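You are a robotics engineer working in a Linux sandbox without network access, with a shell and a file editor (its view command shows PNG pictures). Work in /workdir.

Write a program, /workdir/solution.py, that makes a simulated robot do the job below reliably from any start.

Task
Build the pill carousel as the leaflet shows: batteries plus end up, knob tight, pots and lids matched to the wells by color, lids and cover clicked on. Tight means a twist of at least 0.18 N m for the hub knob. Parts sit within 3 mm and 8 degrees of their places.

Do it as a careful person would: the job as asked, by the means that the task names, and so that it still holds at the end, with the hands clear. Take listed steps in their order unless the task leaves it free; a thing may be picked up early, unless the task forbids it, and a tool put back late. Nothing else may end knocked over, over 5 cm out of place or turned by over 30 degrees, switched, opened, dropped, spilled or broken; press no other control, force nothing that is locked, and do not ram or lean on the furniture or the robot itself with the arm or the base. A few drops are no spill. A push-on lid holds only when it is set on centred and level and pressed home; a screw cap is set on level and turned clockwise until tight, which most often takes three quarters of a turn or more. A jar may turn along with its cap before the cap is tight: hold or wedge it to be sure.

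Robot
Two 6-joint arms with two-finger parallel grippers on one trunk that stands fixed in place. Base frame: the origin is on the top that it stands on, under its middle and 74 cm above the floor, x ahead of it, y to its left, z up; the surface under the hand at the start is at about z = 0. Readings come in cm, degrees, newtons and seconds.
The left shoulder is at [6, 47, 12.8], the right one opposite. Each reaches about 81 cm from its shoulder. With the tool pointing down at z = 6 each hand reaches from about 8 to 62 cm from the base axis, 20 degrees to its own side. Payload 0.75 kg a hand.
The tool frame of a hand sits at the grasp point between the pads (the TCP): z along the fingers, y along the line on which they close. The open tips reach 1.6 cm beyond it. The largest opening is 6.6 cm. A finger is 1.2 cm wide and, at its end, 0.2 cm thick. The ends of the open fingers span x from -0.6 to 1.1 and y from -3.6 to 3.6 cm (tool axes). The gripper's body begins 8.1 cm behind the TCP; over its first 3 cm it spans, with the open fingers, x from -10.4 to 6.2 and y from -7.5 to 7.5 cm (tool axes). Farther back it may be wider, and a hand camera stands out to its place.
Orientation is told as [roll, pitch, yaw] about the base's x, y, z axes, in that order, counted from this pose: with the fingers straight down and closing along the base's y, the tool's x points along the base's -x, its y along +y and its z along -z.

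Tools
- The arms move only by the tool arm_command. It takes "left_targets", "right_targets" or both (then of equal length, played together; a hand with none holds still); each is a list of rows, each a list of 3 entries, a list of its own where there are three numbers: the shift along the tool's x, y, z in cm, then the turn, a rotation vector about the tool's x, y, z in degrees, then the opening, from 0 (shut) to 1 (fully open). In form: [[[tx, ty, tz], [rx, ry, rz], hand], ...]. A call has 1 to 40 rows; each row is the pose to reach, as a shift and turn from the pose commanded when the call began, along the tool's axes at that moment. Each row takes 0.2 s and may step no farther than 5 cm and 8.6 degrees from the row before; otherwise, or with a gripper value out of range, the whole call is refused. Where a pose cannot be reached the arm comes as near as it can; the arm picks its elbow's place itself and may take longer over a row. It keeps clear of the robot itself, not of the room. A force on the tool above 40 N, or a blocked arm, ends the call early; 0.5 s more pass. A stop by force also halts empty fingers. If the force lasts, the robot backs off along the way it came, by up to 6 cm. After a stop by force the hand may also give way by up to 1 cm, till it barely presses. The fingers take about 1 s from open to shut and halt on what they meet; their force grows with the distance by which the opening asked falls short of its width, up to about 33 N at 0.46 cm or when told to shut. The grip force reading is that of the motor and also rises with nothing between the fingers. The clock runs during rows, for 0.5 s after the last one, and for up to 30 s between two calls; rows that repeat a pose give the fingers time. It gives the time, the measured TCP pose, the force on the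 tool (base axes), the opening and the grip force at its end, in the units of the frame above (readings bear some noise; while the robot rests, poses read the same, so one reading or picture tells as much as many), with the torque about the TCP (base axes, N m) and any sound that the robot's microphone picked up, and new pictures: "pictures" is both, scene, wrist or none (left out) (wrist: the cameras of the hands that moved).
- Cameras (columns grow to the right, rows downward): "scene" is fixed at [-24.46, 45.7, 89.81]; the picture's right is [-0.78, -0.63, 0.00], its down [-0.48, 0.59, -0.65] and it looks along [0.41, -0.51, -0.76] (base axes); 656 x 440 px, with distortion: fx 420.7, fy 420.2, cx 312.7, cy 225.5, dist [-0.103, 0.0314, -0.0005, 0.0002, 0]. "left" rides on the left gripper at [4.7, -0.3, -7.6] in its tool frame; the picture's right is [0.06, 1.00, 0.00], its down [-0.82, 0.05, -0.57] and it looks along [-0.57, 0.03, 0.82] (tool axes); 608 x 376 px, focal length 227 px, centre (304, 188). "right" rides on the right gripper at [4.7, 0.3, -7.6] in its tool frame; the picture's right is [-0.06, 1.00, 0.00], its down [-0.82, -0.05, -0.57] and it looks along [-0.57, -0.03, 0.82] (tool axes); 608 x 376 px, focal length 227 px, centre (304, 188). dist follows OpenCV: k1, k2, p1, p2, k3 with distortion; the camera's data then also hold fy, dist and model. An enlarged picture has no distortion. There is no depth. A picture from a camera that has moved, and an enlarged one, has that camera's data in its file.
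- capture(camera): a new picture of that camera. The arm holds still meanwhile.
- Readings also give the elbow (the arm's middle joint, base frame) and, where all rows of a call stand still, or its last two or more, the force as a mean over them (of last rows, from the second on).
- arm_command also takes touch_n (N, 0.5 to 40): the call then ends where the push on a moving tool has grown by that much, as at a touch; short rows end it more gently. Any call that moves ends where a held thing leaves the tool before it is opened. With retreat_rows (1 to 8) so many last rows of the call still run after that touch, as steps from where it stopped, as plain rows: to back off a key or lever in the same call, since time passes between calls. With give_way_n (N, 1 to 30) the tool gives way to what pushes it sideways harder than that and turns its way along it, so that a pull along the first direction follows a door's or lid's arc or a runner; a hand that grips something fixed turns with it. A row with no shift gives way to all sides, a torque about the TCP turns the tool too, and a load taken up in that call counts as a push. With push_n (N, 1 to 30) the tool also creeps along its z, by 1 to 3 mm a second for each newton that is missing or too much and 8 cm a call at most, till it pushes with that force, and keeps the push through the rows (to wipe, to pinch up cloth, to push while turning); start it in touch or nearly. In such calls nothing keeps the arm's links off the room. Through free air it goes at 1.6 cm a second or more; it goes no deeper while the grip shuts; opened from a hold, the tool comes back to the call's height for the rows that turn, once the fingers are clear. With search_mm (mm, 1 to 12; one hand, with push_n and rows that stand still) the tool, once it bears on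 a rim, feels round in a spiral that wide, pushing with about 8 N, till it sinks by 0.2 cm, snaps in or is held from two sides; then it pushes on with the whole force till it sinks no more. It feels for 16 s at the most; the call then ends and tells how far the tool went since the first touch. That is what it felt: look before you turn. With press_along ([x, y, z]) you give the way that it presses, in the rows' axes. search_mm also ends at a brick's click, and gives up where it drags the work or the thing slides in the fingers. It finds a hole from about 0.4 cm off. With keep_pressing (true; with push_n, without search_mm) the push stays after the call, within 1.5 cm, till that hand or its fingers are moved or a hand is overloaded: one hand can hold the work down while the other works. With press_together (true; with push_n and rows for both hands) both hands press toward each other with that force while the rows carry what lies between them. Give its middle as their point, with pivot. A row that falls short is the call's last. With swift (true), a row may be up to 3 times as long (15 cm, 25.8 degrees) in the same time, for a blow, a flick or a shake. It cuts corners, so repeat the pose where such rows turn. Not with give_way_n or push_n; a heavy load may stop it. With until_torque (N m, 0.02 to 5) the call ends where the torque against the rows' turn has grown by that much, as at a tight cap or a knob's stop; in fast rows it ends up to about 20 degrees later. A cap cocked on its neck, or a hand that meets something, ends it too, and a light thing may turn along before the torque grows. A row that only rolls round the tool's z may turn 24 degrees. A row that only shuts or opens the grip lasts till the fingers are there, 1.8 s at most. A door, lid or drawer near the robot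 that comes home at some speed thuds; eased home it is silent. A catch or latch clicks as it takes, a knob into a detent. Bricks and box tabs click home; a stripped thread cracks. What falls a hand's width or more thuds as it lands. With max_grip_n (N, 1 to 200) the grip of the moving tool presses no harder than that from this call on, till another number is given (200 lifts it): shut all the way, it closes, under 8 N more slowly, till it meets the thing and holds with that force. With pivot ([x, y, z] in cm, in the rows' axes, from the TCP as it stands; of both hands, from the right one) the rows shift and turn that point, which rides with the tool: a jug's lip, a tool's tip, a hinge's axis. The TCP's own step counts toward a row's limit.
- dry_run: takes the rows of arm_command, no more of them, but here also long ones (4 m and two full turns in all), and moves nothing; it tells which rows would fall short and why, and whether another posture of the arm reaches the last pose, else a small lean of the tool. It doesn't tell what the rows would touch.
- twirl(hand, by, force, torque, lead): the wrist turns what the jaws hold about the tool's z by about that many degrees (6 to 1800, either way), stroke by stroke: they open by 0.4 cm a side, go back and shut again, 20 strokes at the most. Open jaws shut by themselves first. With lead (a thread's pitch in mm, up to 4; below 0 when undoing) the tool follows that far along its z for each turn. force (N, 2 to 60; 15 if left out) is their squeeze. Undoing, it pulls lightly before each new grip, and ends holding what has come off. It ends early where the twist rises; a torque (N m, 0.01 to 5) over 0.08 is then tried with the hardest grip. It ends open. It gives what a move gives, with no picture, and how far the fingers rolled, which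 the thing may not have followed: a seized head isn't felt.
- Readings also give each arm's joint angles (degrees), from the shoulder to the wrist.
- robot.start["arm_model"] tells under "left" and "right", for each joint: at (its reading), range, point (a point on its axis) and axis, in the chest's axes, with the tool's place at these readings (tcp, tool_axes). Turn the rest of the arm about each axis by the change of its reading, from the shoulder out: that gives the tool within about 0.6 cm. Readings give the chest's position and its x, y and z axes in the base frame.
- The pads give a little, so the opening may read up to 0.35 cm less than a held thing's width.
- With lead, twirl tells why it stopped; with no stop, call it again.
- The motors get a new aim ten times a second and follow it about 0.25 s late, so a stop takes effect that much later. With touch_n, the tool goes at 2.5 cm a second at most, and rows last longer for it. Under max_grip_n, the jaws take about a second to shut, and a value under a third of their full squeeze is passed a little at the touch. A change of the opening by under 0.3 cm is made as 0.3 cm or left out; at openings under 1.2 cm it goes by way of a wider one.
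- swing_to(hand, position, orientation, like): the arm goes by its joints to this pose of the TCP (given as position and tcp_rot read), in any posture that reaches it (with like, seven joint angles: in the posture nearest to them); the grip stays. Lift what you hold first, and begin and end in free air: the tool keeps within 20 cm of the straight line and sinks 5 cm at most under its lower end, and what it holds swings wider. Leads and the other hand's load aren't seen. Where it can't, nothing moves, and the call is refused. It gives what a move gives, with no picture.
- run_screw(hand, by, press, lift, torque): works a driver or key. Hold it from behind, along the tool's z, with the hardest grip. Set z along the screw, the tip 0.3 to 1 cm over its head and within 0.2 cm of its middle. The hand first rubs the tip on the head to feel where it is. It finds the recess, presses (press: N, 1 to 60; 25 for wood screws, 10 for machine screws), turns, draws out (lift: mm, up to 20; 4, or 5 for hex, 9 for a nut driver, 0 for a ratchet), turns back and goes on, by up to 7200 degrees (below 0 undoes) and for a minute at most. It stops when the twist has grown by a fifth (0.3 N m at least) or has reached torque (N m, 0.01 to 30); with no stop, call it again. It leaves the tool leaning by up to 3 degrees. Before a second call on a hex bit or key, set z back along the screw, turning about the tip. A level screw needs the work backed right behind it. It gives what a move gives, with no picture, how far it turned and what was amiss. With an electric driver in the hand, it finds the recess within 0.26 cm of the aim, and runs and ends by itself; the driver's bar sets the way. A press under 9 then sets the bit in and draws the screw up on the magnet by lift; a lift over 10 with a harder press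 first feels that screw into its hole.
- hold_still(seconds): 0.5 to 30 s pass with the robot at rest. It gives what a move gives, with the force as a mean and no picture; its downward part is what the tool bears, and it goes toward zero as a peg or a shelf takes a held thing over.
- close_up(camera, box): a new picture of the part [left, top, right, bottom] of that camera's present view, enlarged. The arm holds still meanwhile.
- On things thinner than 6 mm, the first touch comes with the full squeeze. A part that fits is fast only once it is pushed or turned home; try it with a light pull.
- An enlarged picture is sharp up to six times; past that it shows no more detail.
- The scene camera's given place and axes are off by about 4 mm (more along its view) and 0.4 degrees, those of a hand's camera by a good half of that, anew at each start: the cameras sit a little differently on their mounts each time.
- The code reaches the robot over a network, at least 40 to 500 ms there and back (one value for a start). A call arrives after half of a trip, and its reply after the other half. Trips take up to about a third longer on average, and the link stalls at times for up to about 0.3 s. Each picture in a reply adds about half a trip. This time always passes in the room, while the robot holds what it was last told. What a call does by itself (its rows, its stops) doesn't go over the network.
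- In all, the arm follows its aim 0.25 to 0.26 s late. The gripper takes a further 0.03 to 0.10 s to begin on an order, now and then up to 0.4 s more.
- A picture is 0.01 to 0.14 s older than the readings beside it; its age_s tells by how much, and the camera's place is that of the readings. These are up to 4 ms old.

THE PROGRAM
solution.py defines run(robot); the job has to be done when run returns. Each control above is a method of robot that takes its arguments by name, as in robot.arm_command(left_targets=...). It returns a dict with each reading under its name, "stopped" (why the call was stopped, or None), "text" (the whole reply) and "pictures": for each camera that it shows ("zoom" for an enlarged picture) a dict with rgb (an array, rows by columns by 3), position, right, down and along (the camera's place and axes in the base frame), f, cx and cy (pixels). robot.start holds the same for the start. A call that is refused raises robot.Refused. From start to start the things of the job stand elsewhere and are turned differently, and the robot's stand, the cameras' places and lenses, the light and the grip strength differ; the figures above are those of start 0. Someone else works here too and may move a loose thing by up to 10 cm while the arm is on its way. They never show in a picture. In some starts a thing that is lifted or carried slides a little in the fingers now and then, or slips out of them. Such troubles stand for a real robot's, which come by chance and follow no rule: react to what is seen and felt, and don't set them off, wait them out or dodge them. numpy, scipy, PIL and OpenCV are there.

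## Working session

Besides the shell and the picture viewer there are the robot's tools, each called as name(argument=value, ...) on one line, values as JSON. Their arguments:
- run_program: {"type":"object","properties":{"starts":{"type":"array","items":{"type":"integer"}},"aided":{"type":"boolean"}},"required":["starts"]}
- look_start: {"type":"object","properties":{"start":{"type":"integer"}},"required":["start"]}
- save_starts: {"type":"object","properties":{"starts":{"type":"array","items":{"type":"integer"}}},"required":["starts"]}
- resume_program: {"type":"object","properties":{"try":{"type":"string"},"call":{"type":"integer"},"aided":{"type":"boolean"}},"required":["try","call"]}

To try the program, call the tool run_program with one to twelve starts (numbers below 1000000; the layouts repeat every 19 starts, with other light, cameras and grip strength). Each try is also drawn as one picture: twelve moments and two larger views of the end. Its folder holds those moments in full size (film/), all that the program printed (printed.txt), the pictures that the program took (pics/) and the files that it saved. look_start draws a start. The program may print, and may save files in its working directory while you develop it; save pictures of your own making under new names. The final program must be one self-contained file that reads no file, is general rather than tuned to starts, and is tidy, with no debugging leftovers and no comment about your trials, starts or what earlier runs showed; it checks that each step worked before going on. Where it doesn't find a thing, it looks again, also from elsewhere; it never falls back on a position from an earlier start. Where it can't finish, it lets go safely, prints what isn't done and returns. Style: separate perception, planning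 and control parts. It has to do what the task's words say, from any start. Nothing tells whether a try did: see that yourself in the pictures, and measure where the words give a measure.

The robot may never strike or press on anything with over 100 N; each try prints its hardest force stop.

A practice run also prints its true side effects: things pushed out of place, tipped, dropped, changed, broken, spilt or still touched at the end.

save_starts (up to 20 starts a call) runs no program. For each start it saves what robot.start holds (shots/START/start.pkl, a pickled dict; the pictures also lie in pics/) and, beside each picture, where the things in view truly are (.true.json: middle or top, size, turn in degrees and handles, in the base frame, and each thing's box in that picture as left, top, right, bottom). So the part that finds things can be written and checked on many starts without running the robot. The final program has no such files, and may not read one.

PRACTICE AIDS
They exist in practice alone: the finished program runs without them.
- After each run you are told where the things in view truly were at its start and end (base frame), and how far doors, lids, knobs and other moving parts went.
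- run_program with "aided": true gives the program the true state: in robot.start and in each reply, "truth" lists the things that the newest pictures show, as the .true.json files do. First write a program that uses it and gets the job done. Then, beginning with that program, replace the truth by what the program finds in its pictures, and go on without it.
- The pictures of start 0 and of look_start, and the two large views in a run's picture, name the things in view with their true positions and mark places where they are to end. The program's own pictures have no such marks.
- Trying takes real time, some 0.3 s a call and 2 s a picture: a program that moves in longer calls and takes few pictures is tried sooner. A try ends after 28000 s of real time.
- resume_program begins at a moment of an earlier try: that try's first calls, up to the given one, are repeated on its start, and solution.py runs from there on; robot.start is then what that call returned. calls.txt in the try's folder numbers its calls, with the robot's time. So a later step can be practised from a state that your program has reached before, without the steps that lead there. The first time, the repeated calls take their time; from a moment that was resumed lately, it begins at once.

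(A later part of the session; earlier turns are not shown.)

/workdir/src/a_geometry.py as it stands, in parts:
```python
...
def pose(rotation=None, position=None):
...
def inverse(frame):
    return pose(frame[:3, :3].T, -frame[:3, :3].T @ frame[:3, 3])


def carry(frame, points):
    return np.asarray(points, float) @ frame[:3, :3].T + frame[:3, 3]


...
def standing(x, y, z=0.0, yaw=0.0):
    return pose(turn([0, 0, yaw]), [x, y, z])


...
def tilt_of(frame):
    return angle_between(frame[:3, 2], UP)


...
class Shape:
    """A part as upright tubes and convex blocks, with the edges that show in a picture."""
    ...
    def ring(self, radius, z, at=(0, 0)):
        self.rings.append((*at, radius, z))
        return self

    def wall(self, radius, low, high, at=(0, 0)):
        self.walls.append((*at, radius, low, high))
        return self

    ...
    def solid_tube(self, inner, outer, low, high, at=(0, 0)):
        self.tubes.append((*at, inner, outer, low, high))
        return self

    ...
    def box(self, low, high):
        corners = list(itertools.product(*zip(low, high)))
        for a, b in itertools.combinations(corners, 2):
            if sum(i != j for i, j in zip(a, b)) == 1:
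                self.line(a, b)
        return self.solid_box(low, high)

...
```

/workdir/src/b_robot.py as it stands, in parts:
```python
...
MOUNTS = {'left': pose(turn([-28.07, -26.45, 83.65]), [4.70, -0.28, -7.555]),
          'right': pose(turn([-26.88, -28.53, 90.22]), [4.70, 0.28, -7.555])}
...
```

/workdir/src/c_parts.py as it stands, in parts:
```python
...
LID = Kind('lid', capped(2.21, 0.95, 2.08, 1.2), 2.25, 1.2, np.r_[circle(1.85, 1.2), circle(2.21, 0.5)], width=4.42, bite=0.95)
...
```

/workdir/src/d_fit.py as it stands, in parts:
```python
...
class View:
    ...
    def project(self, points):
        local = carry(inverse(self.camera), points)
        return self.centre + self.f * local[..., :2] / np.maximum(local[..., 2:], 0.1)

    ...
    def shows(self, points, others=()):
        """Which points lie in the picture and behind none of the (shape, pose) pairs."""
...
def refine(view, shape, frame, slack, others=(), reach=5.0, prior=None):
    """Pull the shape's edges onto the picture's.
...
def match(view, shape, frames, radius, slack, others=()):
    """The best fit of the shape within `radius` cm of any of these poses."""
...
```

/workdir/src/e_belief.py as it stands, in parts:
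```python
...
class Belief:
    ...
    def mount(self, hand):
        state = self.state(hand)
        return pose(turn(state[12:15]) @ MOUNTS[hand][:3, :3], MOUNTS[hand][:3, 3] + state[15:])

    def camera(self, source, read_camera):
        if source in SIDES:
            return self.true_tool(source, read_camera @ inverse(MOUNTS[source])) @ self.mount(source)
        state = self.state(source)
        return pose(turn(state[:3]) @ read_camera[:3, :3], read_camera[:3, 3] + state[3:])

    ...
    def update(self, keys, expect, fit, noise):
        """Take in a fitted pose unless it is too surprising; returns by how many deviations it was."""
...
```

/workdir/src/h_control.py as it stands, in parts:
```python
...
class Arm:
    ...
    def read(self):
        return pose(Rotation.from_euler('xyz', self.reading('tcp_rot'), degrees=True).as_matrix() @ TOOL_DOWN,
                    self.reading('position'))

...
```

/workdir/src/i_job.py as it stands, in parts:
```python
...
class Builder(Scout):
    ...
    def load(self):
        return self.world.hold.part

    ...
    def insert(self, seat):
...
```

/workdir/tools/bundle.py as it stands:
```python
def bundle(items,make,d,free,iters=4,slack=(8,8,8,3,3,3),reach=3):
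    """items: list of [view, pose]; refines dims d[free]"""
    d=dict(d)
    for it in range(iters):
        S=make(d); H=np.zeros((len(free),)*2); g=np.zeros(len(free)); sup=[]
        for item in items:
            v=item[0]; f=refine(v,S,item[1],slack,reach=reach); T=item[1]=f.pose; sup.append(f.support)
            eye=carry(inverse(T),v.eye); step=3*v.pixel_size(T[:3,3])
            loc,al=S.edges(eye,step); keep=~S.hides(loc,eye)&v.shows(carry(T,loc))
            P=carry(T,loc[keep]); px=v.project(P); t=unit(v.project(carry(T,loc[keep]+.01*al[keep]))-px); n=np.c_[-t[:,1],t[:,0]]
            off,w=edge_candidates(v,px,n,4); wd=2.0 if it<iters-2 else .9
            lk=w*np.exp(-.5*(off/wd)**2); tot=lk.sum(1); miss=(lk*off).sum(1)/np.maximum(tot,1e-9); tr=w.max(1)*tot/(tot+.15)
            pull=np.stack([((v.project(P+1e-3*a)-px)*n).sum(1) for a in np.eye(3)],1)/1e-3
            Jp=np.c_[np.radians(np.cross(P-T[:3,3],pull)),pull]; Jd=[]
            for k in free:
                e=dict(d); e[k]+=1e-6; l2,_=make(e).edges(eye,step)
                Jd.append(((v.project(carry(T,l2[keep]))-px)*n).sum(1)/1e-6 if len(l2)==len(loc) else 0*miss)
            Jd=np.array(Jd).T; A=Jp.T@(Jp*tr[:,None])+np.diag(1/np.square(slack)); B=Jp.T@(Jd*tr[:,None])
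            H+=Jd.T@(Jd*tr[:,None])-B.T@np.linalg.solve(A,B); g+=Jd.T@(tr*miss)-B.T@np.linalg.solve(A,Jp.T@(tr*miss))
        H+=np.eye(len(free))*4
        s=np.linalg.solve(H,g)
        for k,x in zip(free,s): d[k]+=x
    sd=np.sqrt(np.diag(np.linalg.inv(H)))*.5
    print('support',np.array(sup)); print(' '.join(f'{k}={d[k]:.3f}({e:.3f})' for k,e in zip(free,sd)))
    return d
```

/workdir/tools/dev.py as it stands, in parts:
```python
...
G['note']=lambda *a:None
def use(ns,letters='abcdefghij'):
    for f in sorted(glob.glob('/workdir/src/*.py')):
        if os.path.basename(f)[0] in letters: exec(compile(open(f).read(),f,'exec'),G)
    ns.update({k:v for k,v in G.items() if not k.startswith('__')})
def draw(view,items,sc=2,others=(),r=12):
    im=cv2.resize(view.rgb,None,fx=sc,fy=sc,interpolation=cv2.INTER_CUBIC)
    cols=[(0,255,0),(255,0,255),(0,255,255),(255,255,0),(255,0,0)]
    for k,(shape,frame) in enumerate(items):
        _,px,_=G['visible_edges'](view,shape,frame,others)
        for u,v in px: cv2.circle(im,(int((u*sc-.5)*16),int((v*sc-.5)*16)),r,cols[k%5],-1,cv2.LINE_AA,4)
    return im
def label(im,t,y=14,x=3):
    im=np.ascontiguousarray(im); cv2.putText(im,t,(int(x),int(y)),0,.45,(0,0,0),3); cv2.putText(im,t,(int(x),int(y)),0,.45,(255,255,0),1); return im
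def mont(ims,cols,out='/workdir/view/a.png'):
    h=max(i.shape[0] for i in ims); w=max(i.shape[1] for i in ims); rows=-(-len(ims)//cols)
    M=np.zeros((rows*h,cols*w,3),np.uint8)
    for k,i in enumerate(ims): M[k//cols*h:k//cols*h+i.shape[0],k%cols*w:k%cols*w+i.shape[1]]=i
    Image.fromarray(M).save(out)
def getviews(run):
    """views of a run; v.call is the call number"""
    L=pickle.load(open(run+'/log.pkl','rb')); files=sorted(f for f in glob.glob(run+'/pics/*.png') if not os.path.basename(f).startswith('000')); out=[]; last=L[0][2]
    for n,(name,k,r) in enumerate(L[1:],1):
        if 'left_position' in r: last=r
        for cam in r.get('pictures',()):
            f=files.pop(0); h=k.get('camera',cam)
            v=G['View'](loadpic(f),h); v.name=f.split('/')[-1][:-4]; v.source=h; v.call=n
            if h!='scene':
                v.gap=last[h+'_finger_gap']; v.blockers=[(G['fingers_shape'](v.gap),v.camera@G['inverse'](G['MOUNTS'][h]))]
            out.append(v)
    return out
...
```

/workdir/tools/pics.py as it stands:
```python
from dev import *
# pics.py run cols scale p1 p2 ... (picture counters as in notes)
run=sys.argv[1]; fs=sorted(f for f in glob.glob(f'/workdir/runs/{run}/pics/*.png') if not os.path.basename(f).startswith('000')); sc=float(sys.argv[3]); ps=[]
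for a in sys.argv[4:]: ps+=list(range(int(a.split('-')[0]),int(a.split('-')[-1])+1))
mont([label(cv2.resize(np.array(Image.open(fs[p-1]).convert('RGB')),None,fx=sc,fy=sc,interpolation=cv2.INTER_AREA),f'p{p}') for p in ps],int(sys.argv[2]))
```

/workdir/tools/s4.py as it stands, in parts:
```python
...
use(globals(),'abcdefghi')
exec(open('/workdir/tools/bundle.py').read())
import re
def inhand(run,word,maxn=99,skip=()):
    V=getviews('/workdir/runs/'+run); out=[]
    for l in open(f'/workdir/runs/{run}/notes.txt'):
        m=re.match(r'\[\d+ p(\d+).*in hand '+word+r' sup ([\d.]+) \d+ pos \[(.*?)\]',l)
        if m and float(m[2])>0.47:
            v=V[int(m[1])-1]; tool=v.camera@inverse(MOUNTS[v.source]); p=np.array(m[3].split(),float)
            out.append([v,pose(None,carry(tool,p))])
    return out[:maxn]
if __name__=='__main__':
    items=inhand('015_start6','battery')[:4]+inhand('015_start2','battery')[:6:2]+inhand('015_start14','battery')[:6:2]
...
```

View /workdir/runs/016_start6/film.png

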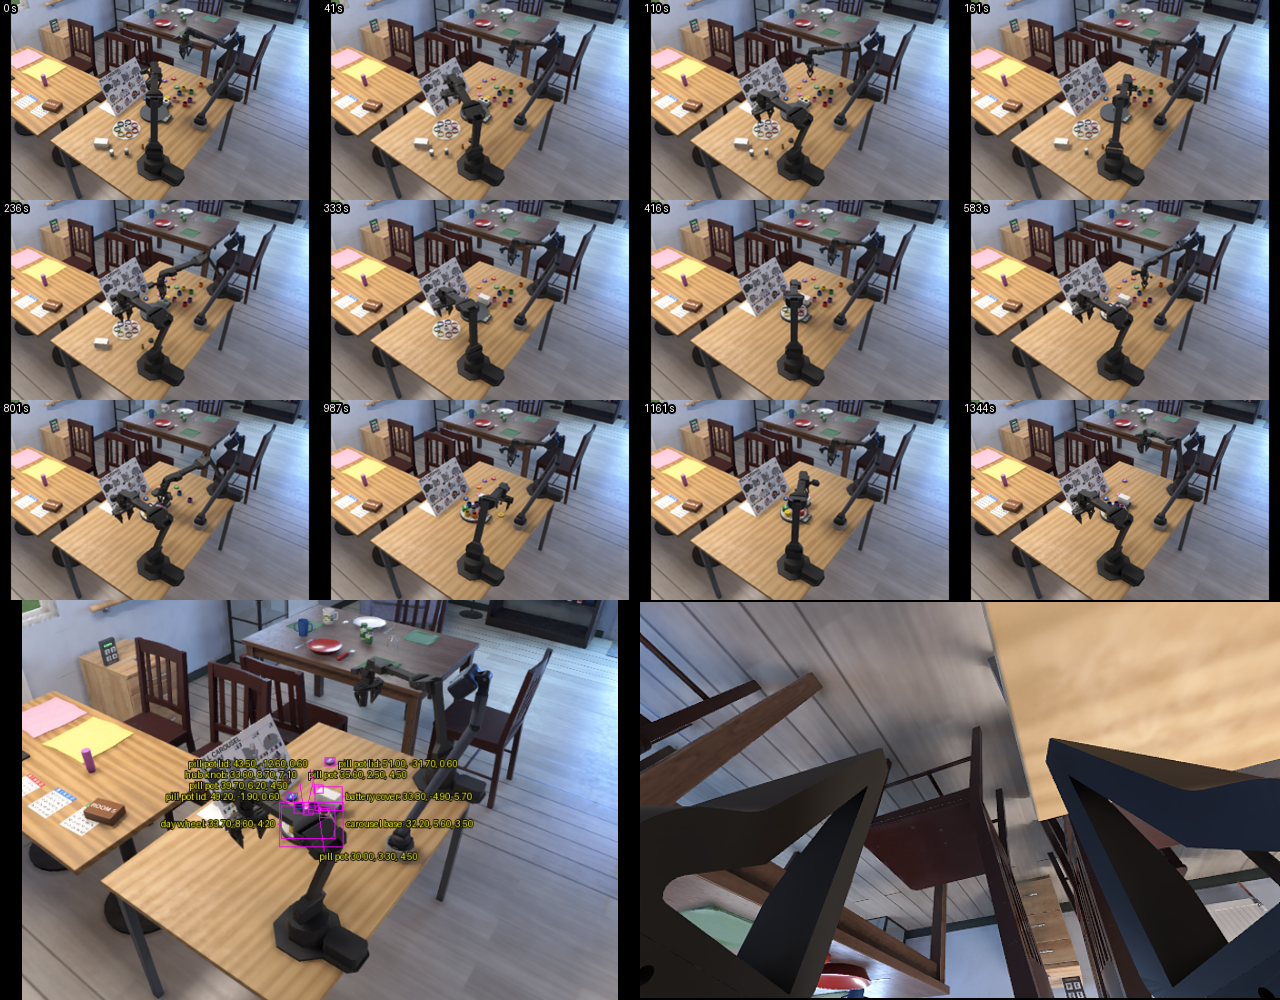

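```bash
cd /workdir && awk '/CHECKPOINT 491/,/SEARCH red/' runs/016_start6/notes.txt | grep -v -E "cand|travel|audit" | cut -c1-220; grep -E "seated|verify" runs/016_start6/notes.txt | cut -c1-120 | tail -32; cd tools; python pics.py 016_start6 3 0.66 43-45 57 59-63
```

```text
[325 p57 1111s] CHECKPOINT 491 red lid
[325 p57 1114s] MOVE red lid right cost 4.46 lean 20.00 twist 4.26 9.29 play 0.90 0.35 stop None
[328 p58 1121s]    observe red lid right sup 0.83 140 miss [-0.03  0.03  0.03] [-0.63 -0.12  0.01] sur 0.47 now [ 46.9  -39.16   0.12] tint [13.9   0.57  0.61]
[329 p58 1122s]    slide off [-0.19 -0.09 -0.01] F [2.1, 1.7, -1.0]
[329 p58 1122s]    line up 0 [-0.19 -0.1 ]
[330 p58 1124s]    slide off [-0.21 -0.06  0.06] F [0.7, 1.5, 0.1]
[331 p58 1125s]    gripped red lid gap 4.33 32.90 off [-0.16  0.02  0.09]
[333 p59 1132s]      verify firm 0.74 free 0.74
[333 p59 1132s]    in hand red lid sup 0.74 188 firm pos [0.26 0.15 1.9 ] moved [0.03 0.15 0.01] [ 0.09  0.36 -0.02] tint [0.96 0.74 0.67]
[333 p59 1133s]    observe wheel right sup 0.69 331 miss [0.1  0.13 0.  ] [ 0.32 -0.14  0.65] sur 0.96 now [ 34.48   8.87 -86.93] tint [24.    0.09  0.43]
[333 p59 1133s]    observe red pot right sup 0.70 92 miss [-0.01 -0.12  0.22] [-0.83  0.37 -0.  ] sur 1.77 now [ 0.01 -6.36 75.14] tint [358.29   0.77   0.27]
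[334 p59 1135s]    slide off [ 0.1 -0.   0.2] F [-3.6, -9.8, -2.3]
[335 p60 1136s]      verify firm 0.68 free 0.69
[335 p60 1136s]    in hand red lid sup 0.68 191 firm pos [0.26 0.15 1.89] moved [0.02 0.14 0.01] [ 0.18  0.31 -0.05] tint [1.43 0.74 0.67]
[335 p60 1137s]    observe wheel right sup 0.60 333 miss [-0.04  0.01  0.06] [ 0.81 -1.02 -0.41] sur 2.66 now [ 34.43   8.88 -87.21] tint [337.5    0.13   0.24]
[335 p60 1137s]    observe red pot right sup 0.75 40 miss [ 0.01 -0.13  0.16] [-0.12 -0.19  0.  ] sur 1.25 now [ 0.03 -6.35 75.14] tint [356.79   0.64   0.35]
[335 p60 1137s]    line up 0 [ 0.13 -0.02]
[336 p60 1140s]    line up 1 [ 0.09 -0.04]
[337 p60 1142s]    line up 2 [ 0.   -0.17]
[338 p60 1144s]    line up 3 [-0.05 -0.13]
[339 p60 1146s]    line up 4 [ 0.06 -0.13]
[340 p60 1148s]    line up 5 [0.12 0.06]
[341 p60 1150s]    line up 6 [0.12 0.06]
[342 p60 1153s]    dip moved [-0.01 -0.22  0.46  0.13 -0.12 -0.07]
[342 p60 1153s]    ENTRY red lid 0.55 -0.59 [28.1   8.4   5.56] F [0.7, 5.0, 2.2] stretch 54.40 
[343 p60 1156s]    press 12 z [28.07  8.14  5.45] F [3.7, 13.6, 16.5] 
[344 p60 1159s]    press 17 z [28.01  7.91  5.19] F [-0.1, 3.8, 17.2] 
[345 p60 1162s]    press 22 z [27.81  7.45  4.24] F [0.6, 6.3, 17.7] 
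[346 p60 1165s]    press 27 z [27.8   7.32  4.16] F [2.3, 10.4, 26.2] 
[347 p60 1168s]    press 31 z [27.81  7.21  4.1 ] F [0.1, 3.0, 26.5] 
[347 p60 1168s] MISHAP the red lid does not click on 
[350 p60 1174s]    slide off [ 0.08 -0.17  0.14] F [-1.0, -1.1, 0.1]
[350 p60 1174s] SEARCH red lid [27.8  7.2]
[174 p26 780s]      verify firm 0.83 free 0.83
[174 p26 780s]    seated red pot sup 0.83 283 True [-0.01 -0.13  0.13] 0.90
[181 p28 794s]      verify firm 0.72 free 0.72
[183 p29 798s]      verify firm 0.71 free 0.72
[192 p30 814s]      verify firm 0.69 free 0.70
[203 p31 835s]      verify firm 0.83 free 0.83
[203 p31 835s]    seated pink pot sup 0.83 244 True [-0.01  0.05  0.15] 0.87
[210 p33 849s]      verify firm 0.63 free 0.64
[212 p34 853s]      verify firm 0.62 free 0.62
[220 p35 870s]      verify firm 0.76 free 0.76
[220 p35 870s]    seated purple pot sup 0.76 236 True [-0.08  0.07  0.15] 0.89
[227 p37 886s]      verify firm 0.80 free 0.80
[229 p38 889s]      verify firm 0.75 free 0.75
[236 p39 908s]      verify firm 0.82 free 0.83
[236 p39 908s]    seated blue pot sup 0.82 289 True [-0.08 -0.16  0.13] 1.27
[243 p41 925s]      verify firm 0.73 free 0.73
[255 p43 948s]      verify firm 0.68 free 0.22
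[257 p44 953s]      verify firm 0.70 free 0.71
[266 p45 976s]      verify firm 0.70 free 0.69
[266 p45 976s]    seated green lid sup 0.70 220 True [-0.03  0.01  0.35] 0.36
[274 p47 995s]      verify firm 0.76 free 0.76
[286 p49 1021s]      verify firm 0.78 free 0.78
[288 p50 1026s]      verify firm 0.71 free 0.70
[296 p51 1046s]      verify firm 0.73 free 0.73
[296 p51 1046s]    seated yellow lid sup 0.73 172 True [-0.16  0.07  0.42] 0.29
[304 p53 1065s]      verify firm 0.77 free 0.77
[316 p55 1091s]      verify firm 0.65 free 0.66
[318 p56 1095s]      verify firm 0.68 free 0.69
[325 p57 1111s]      verify firm 0.60 free 0.69
[325 p57 1111s]    seated orange lid sup 0.69 172 False [-0.    0.02  0.55] 9.65
[333 p59 1132s]      verify firm 0.74 free 0.74
[335 p60 1136s]      verify firm 0.68 free 0.69
```

View /workdir/view/a.png

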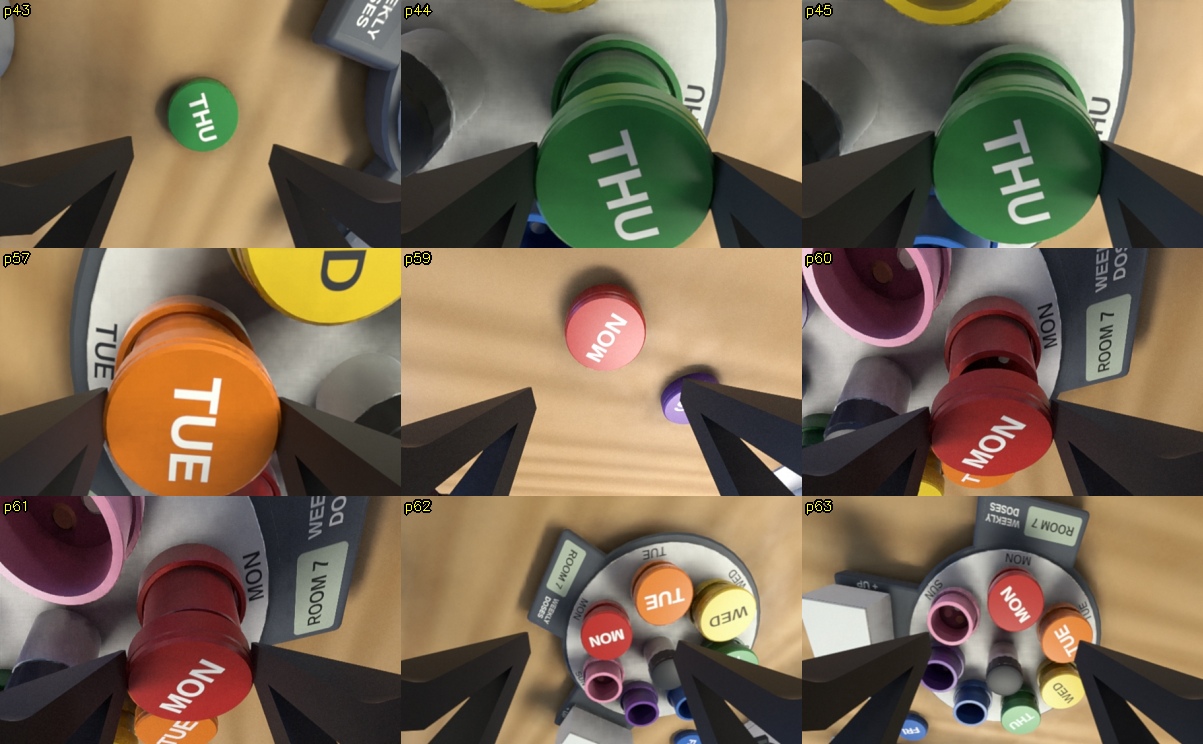

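```bash
cd /workdir && ls runs/016_start6/pics | head -8; grep "observe wheel" runs/016_start6/notes.txt | sed -E 's/.*\[([0-9]+) p.*sup ([0-9.]+) .*now (\[[^]]*\]).*/\1 \2 \3/' | awk 'NR%3==1' | tr '\n' ';'; cat > /tmp/v.py <<'E'
import sys; sys.path.insert(0,'/workdir/tools')
from dev import *
use(globals(),'abcdef')
V=getviews('/workdir/runs/016_start6')
print(len(V))
mont([label(cv2.convertScaleAbs(V[k-1].rgb,alpha=1.3),f'p{k}') for k in (50,54,57,60)],2)
E
python /tmp/v.py
```

```text
198_zoom.json
198_zoom.png
200_zoom.json
200_zoom.png
206_zoom.json
206_zoom.png
208_zoom.json
208_zoom.png
7 0.50 [ 34.43   8.63 -89.74];83 0.52 [ 34.21   8.87 -89.23];113 0.63 [ 34.33   8.8  -89.52];144 0.68 [ 34.23   8.84 -90.01];163 0.61 [ 34.51   8.91 -89.84];181 0.60 [ 34.45   8.84 -90.65];203 0.61 [ 34.41   8.86 -89.69];220 0.64 [ 34.63   8.71 -88.57];236 0.59 [ 34.51   8.77 -86.33];266 0.60 [ 34.33   8.95 -86.26];296 0.64 [ 34.29   8.91 -87.07];325 0.66 [ 34.4    8.76 -87.55];93
```

View /workdir/view/a.png

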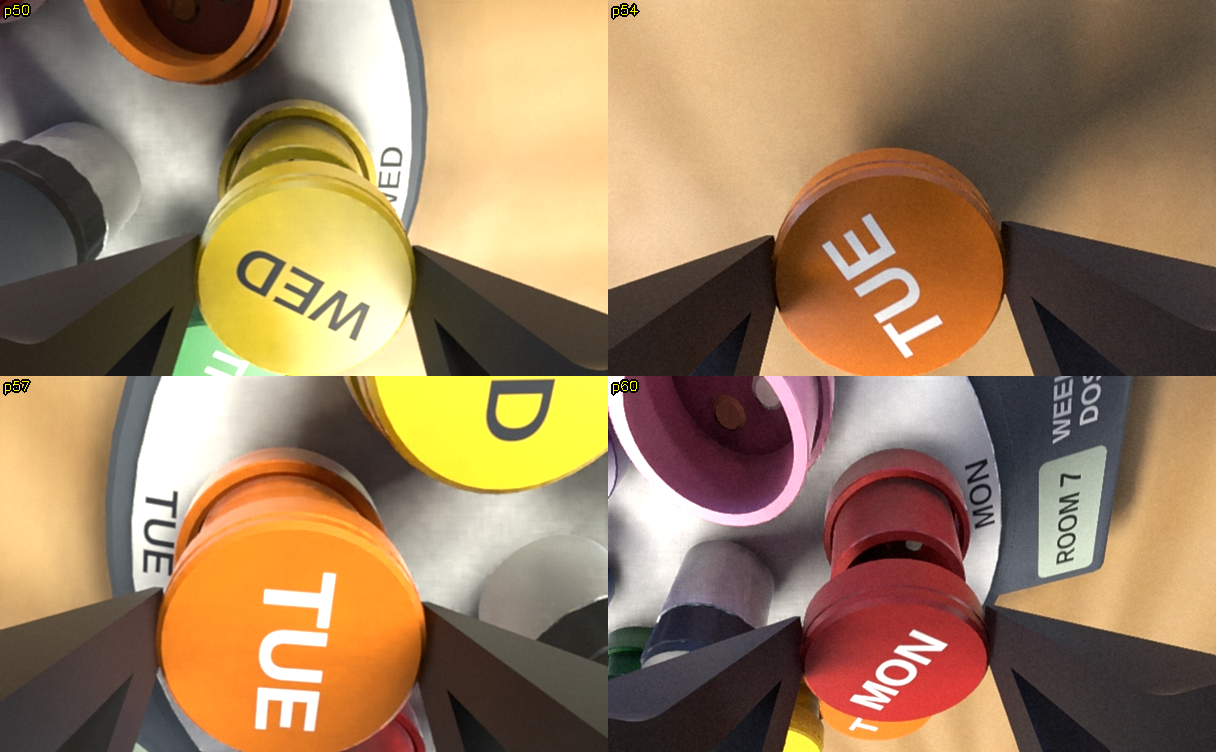

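```bash
cd /workdir && python - <<'E'
s=open('tools/dev.py').read()
s=s.replace("out=[]; last=L[0][2]\n","out=[]; last=L[0][2]\n    files=files[len(files)-sum(len(r.get('pictures',())) for _,_,r in L[1:]):]\n")
open('tools/dev.py','w').write(s)
s=open('tools/pics.py').read()
s=s.replace("ps=[]\n","ps=[]\nL=pickle.load(open(f'/workdir/runs/{run}/log.pkl','rb')); fs=fs[len(fs)-sum(len(r.get('pictures',())) for _,_,r in L[1:]):]\n")
open('tools/pics.py','w').write(s)
E
sed -i "s/ sup (\[\\\\d.\]+) \\\\d+ pos/ sup ([\\\\d.]+) \\\\d+ (?:\\\\w+ )?pos/" tools/s4.py; grep -n "re.match" tools/s4.py; cat > tools/s5.py <<'E'
from s4 import *
items=inhand('016_start6',r'\w+ lid')
print(len(items))
for it in items:
    it[1]=match(it[0],LID.shape,[it[1]],0.5,(3,3,3,1,1,1)).pose
    t=it[0].camera@inverse(MOUNTS[it[0].source]); print((inverse(t)@it[1])[:3,3], round(tilt_of(it[1]),1),end='; ')
def lid(d):
    s=Shape().solid_tube(0,d['r'],0,d['zs']).solid_tube(0,d['rt'],0,d['zt']).wall(d['r'],0.0,d['zs']).ring(d['r'],0).ring(d['rt'],d['zt']).ring(d['r'],d['zs']).ring(d['r'],d['z2'])
    return s
d=dict(r=2.21,zs=1.0,rt=2.08,zt=1.2,z2=0.7)
d=bundle(items,lid,d,['zs','rt','zt','z2'],iters=6,slack=(1,1,1,1,1,1))
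ims=[]
for v,T in (items[1],items[4],items[-1]):
    c=v.project(carry(T,[0,0,0.6])); 
    for im in (cv2.resize(v.rgb,None,fx=2,fy=2,interpolation=cv2.INTER_CUBIC),draw(v,[(lid(d),T)],2,r=14)):
        x,y=(2*c).astype(int); ims.append(cv2.convertScaleAbs(im[max(y-260,0):y+20,max(x-280,0):x+280],alpha=1.3))
mont(ims,2)
E
cd tools; python s5.py
```

```text
8:        m=re.match(r'\[\d+ p(\d+).*in hand '+word+r' sup ([\d.]+) \d+ (?:\w+ )?pos \[(.*?)\]',l)
11
[0.14 0.26 1.75] 3.5; [-0.03  0.08  1.99] 4.2; [-0.03  0.07  2.05] 6.7; [0.21 0.24 1.7 ] 4.0; [0.02 0.06 2.01] 1.0; [0.   0.05 2.03] 4.1; [0.32 0.26 1.6 ] 3.7; [0.07 0.07 1.84] 9.2; [0.06 0.07 1.94] 7.0; [0.35 0.26 1.66] 3.9; [0.35 0.26 1.66] 3.2; support [0.65 0.68 0.49 0.66 0.69 0.64 0.68 0.49 0.51 0.59 0.53]
zs=0.986(0.003) rt=2.078(0.000) zt=1.246(0.002) z2=0.809(0.003)
```

View /workdir/view/a.png

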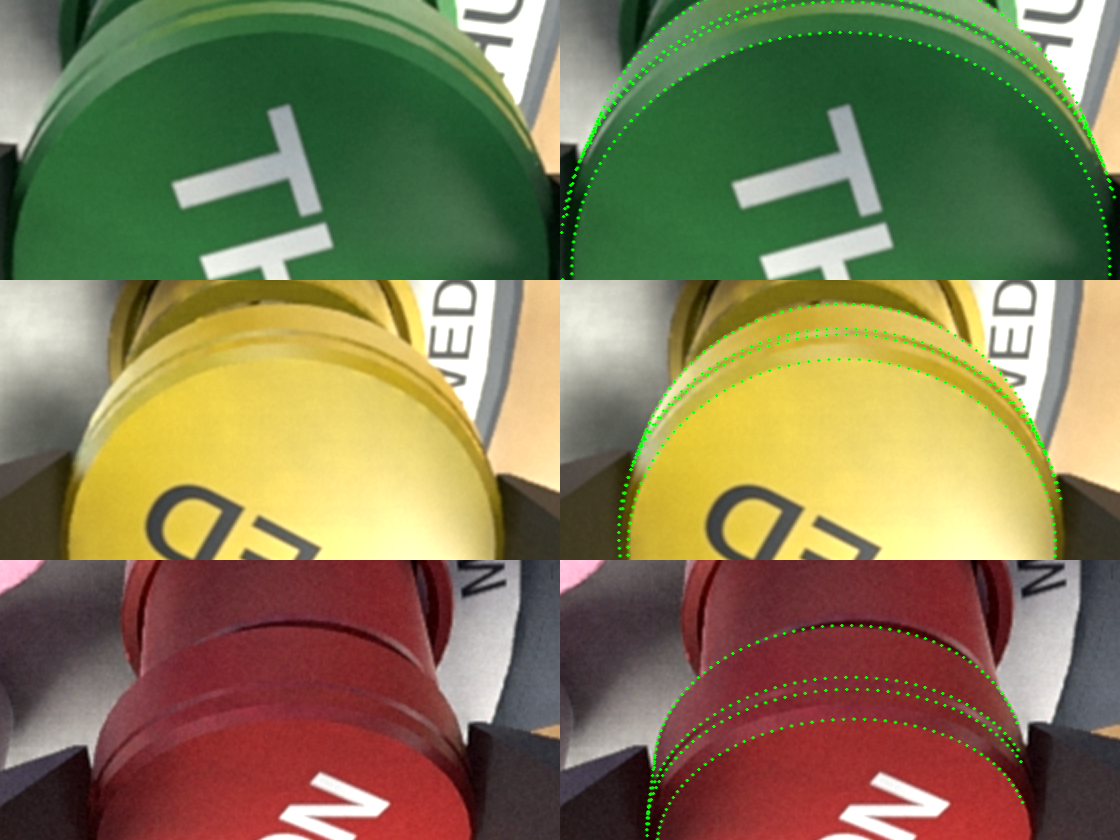

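```bash
cd /workdir && cat >> tools/dev.py <<'E'
def calibrated(run):
    """views with the cameras and the world of the checkpoint that follows each"""
    V=getviews('/workdir/runs/'+run); cks=sorted((int(f.split('_')[-1][:-4]),f) for f in glob.glob(f'/workdir/runs/{run}/ck_*.pkl'))
    first=open(f'/workdir/runs/{run}/notes.txt').readline(); off=int(first.split()[4]) if first.startswith('[0 p0 0s] CHECKPOINT') else 0
    for v in V:
        f=next((f for n,f in cks if n>=v.call+off),cks[-1][1]); v.world=loadworld(f)
        v.camera=v.world.belief.camera(v.source,v.read_camera)
        if v.source!='scene': v.tool=v.camera@G['inverse'](v.world.belief.mount(v.source)); v.blockers=[(G['fingers_shape'](v.gap),v.tool)]
    return V
def loadworld(f):
    state=pickle.load(open(f,'rb')); world=G['World']()
    world.belief.mean, world.belief.spread = state['mean'], state['spread']
    world.belief.slots = {k if isinstance(k, str) else world.parts[k]: v for k, v in state['slots'].items()}
    for part, values in zip(world.parts, state['parts']):
        vars(part).update(values); part.carrier = None if values.get('carrier') is None else world.parts[values['carrier']]
    return world
E
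cat > tools/s5.py <<'E'
from dev import *
use(globals(),'abcdefghi')
exec(open('/workdir/tools/bundle.py').read().replace("f=refine(v,S,item[1],slack,reach=reach)","f=refine(v,S,item[1],slack,item[3],reach=reach,prior=item[2])").replace("v.shows(carry(T,loc))","v.shows(carry(T,loc),item[3])"))
import re
def collect(run,word):
    V=calibrated(run); out=[]
    for l in open(f'/workdir/runs/{run}/notes.txt'):
        m=re.match(r'\[\d+ p(\d+).*in hand '+word+r' sup ([\d.]+) \d+ (?:\w+ )?pos \[(.*?)\]',l)
        if m and float(m[2])>0.45:
            v=V[int(m[1])-1]; T=pose(None,carry(v.tool,np.array(m[3].split(),float))); out.append([v,T,T,()])
        m=re.match(r'\[\d+ p(\d+).*observe '+word+r' \w+ sup ([\d.]+) .* now \[(.*?)\]',l)
        if m and float(m[2])>0.5:
            v=V[int(m[1])-1]; p=np.array(m[3].split(),float); T=standing(p[0],p[1])
            if np.hypot(*p[:2])>10: out.append([v,T,T,()])
    return out
def show(items,shape,z,box=(130,10,140)):
    ims=[]
    for v,T,*_ in items:
        c=v.project(carry(T,[0,0,z]))
        for im in (cv2.resize(v.rgb,None,fx=2,fy=2,interpolation=cv2.INTER_CUBIC),draw(v,[(shape,T)],2,r=14)):
            x,y=(2*c).astype(int); ims.append(cv2.convertScaleAbs(im[max(y-2*box[0],0):y+2*box[1],max(x-2*box[2],0):x+2*box[2]],alpha=1.3))
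    mont(ims,2)
if __name__=='__main__':
    items=collect('016_start6',r'\w+ lid')
    for it in items: it[1]=match(it[0],LID.shape,[it[1]],0.5,(.3,.3,1,1,1,.3)).pose
    def lid(d):
        s=Shape().solid_tube(0,d['r'],0,d['zs']).solid_tube(0,d['rt'],0,d['zt']).wall(d['r'],0.0,d['zs']).ring(d['r'],0).ring(d['rt'],d['zt']).ring(d['r'],d['zs'])
        return s
    for d in (dict(r=2.21,zs=.85,rt=2.08,zt=1.2),dict(r=2.17,zs=.85,rt=2.08,zt=1.2)):
        d=bundle(items,lid,d,['r','zs','rt','zt'],iters=6,slack=(.3,.3,1,1,1,.08))
        print([ (round(T[2,3]-P[2,3],2),round(tilt_of(T),1)) for v,T,P,_ in items])
    show([items[3],items[8],items[-1]],lid(d),.6)
E
cd tools; python s5.py
```

```text
support [0.72 0.68 0.64 0.69 0.69 0.7  0.7  0.65 0.74 0.68 0.66 0.71 0.62 0.67 0.72 0.77 0.67 0.6 ]
r=2.226(0.002) zs=0.815(0.002) rt=2.096(0.002) zt=1.260(0.002)
[(np.float64(0.1), 0.1), (np.float64(-0.12), 0.1), (np.float64(0.06), 0.1), (np.float64(-0.11), 0.2), (np.float64(-0.13), 0.1), (np.float64(0.11), 0.0), (np.float64(-0.11), 0.3), (np.float64(0.11), 0.1), (np.float64(-0.11), 0.3), (np.float64(-0.1), 0.2), (np.float64(0.06), 0.1), (np.float64(-0.12), 0.2), (np.float64(0.07), 0.1), (np.float64(-0.06), 0.2), (np.float64(-0.1), 0.0), (np.float64(-0.08), 0.1), (np.float64(-0.14), 0.3), (np.float64(-0.12), 0.2)]
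support [0.72 0.66 0.64 0.69 0.69 0.68 0.68 0.65 0.72 0.68 0.67 0.69 0.61 0.65 0.7  0.76 0.64 0.59]
r=2.216(0.002) zs=0.817(0.002) rt=2.089(0.002) zt=1.264(0.002)
[(np.float64(0.15), 0.0), (np.float64(-0.1), 0.0), (np.float64(0.1), 0.1), (np.float64(-0.08), 0.2), (np.float64(-0.1), 0.1), (np.float64(0.16), 0.0), (np.float64(-0.08), 0.3), (np.float64(0.15), 0.1), (np.float64(-0.08), 0.4), (np.float64(-0.07), 0.2), (np.float64(0.1), 0.0), (np.float64(-0.09), 0.3), (np.float64(0.12), 0.1), (np.float64(-0.03), 0.2), (np.float64(-0.07), 0.0), (np.float64(-0.04), 0.1), (np.float64(-0.12), 0.3), (np.float64(-0.1), 0.2)]
```

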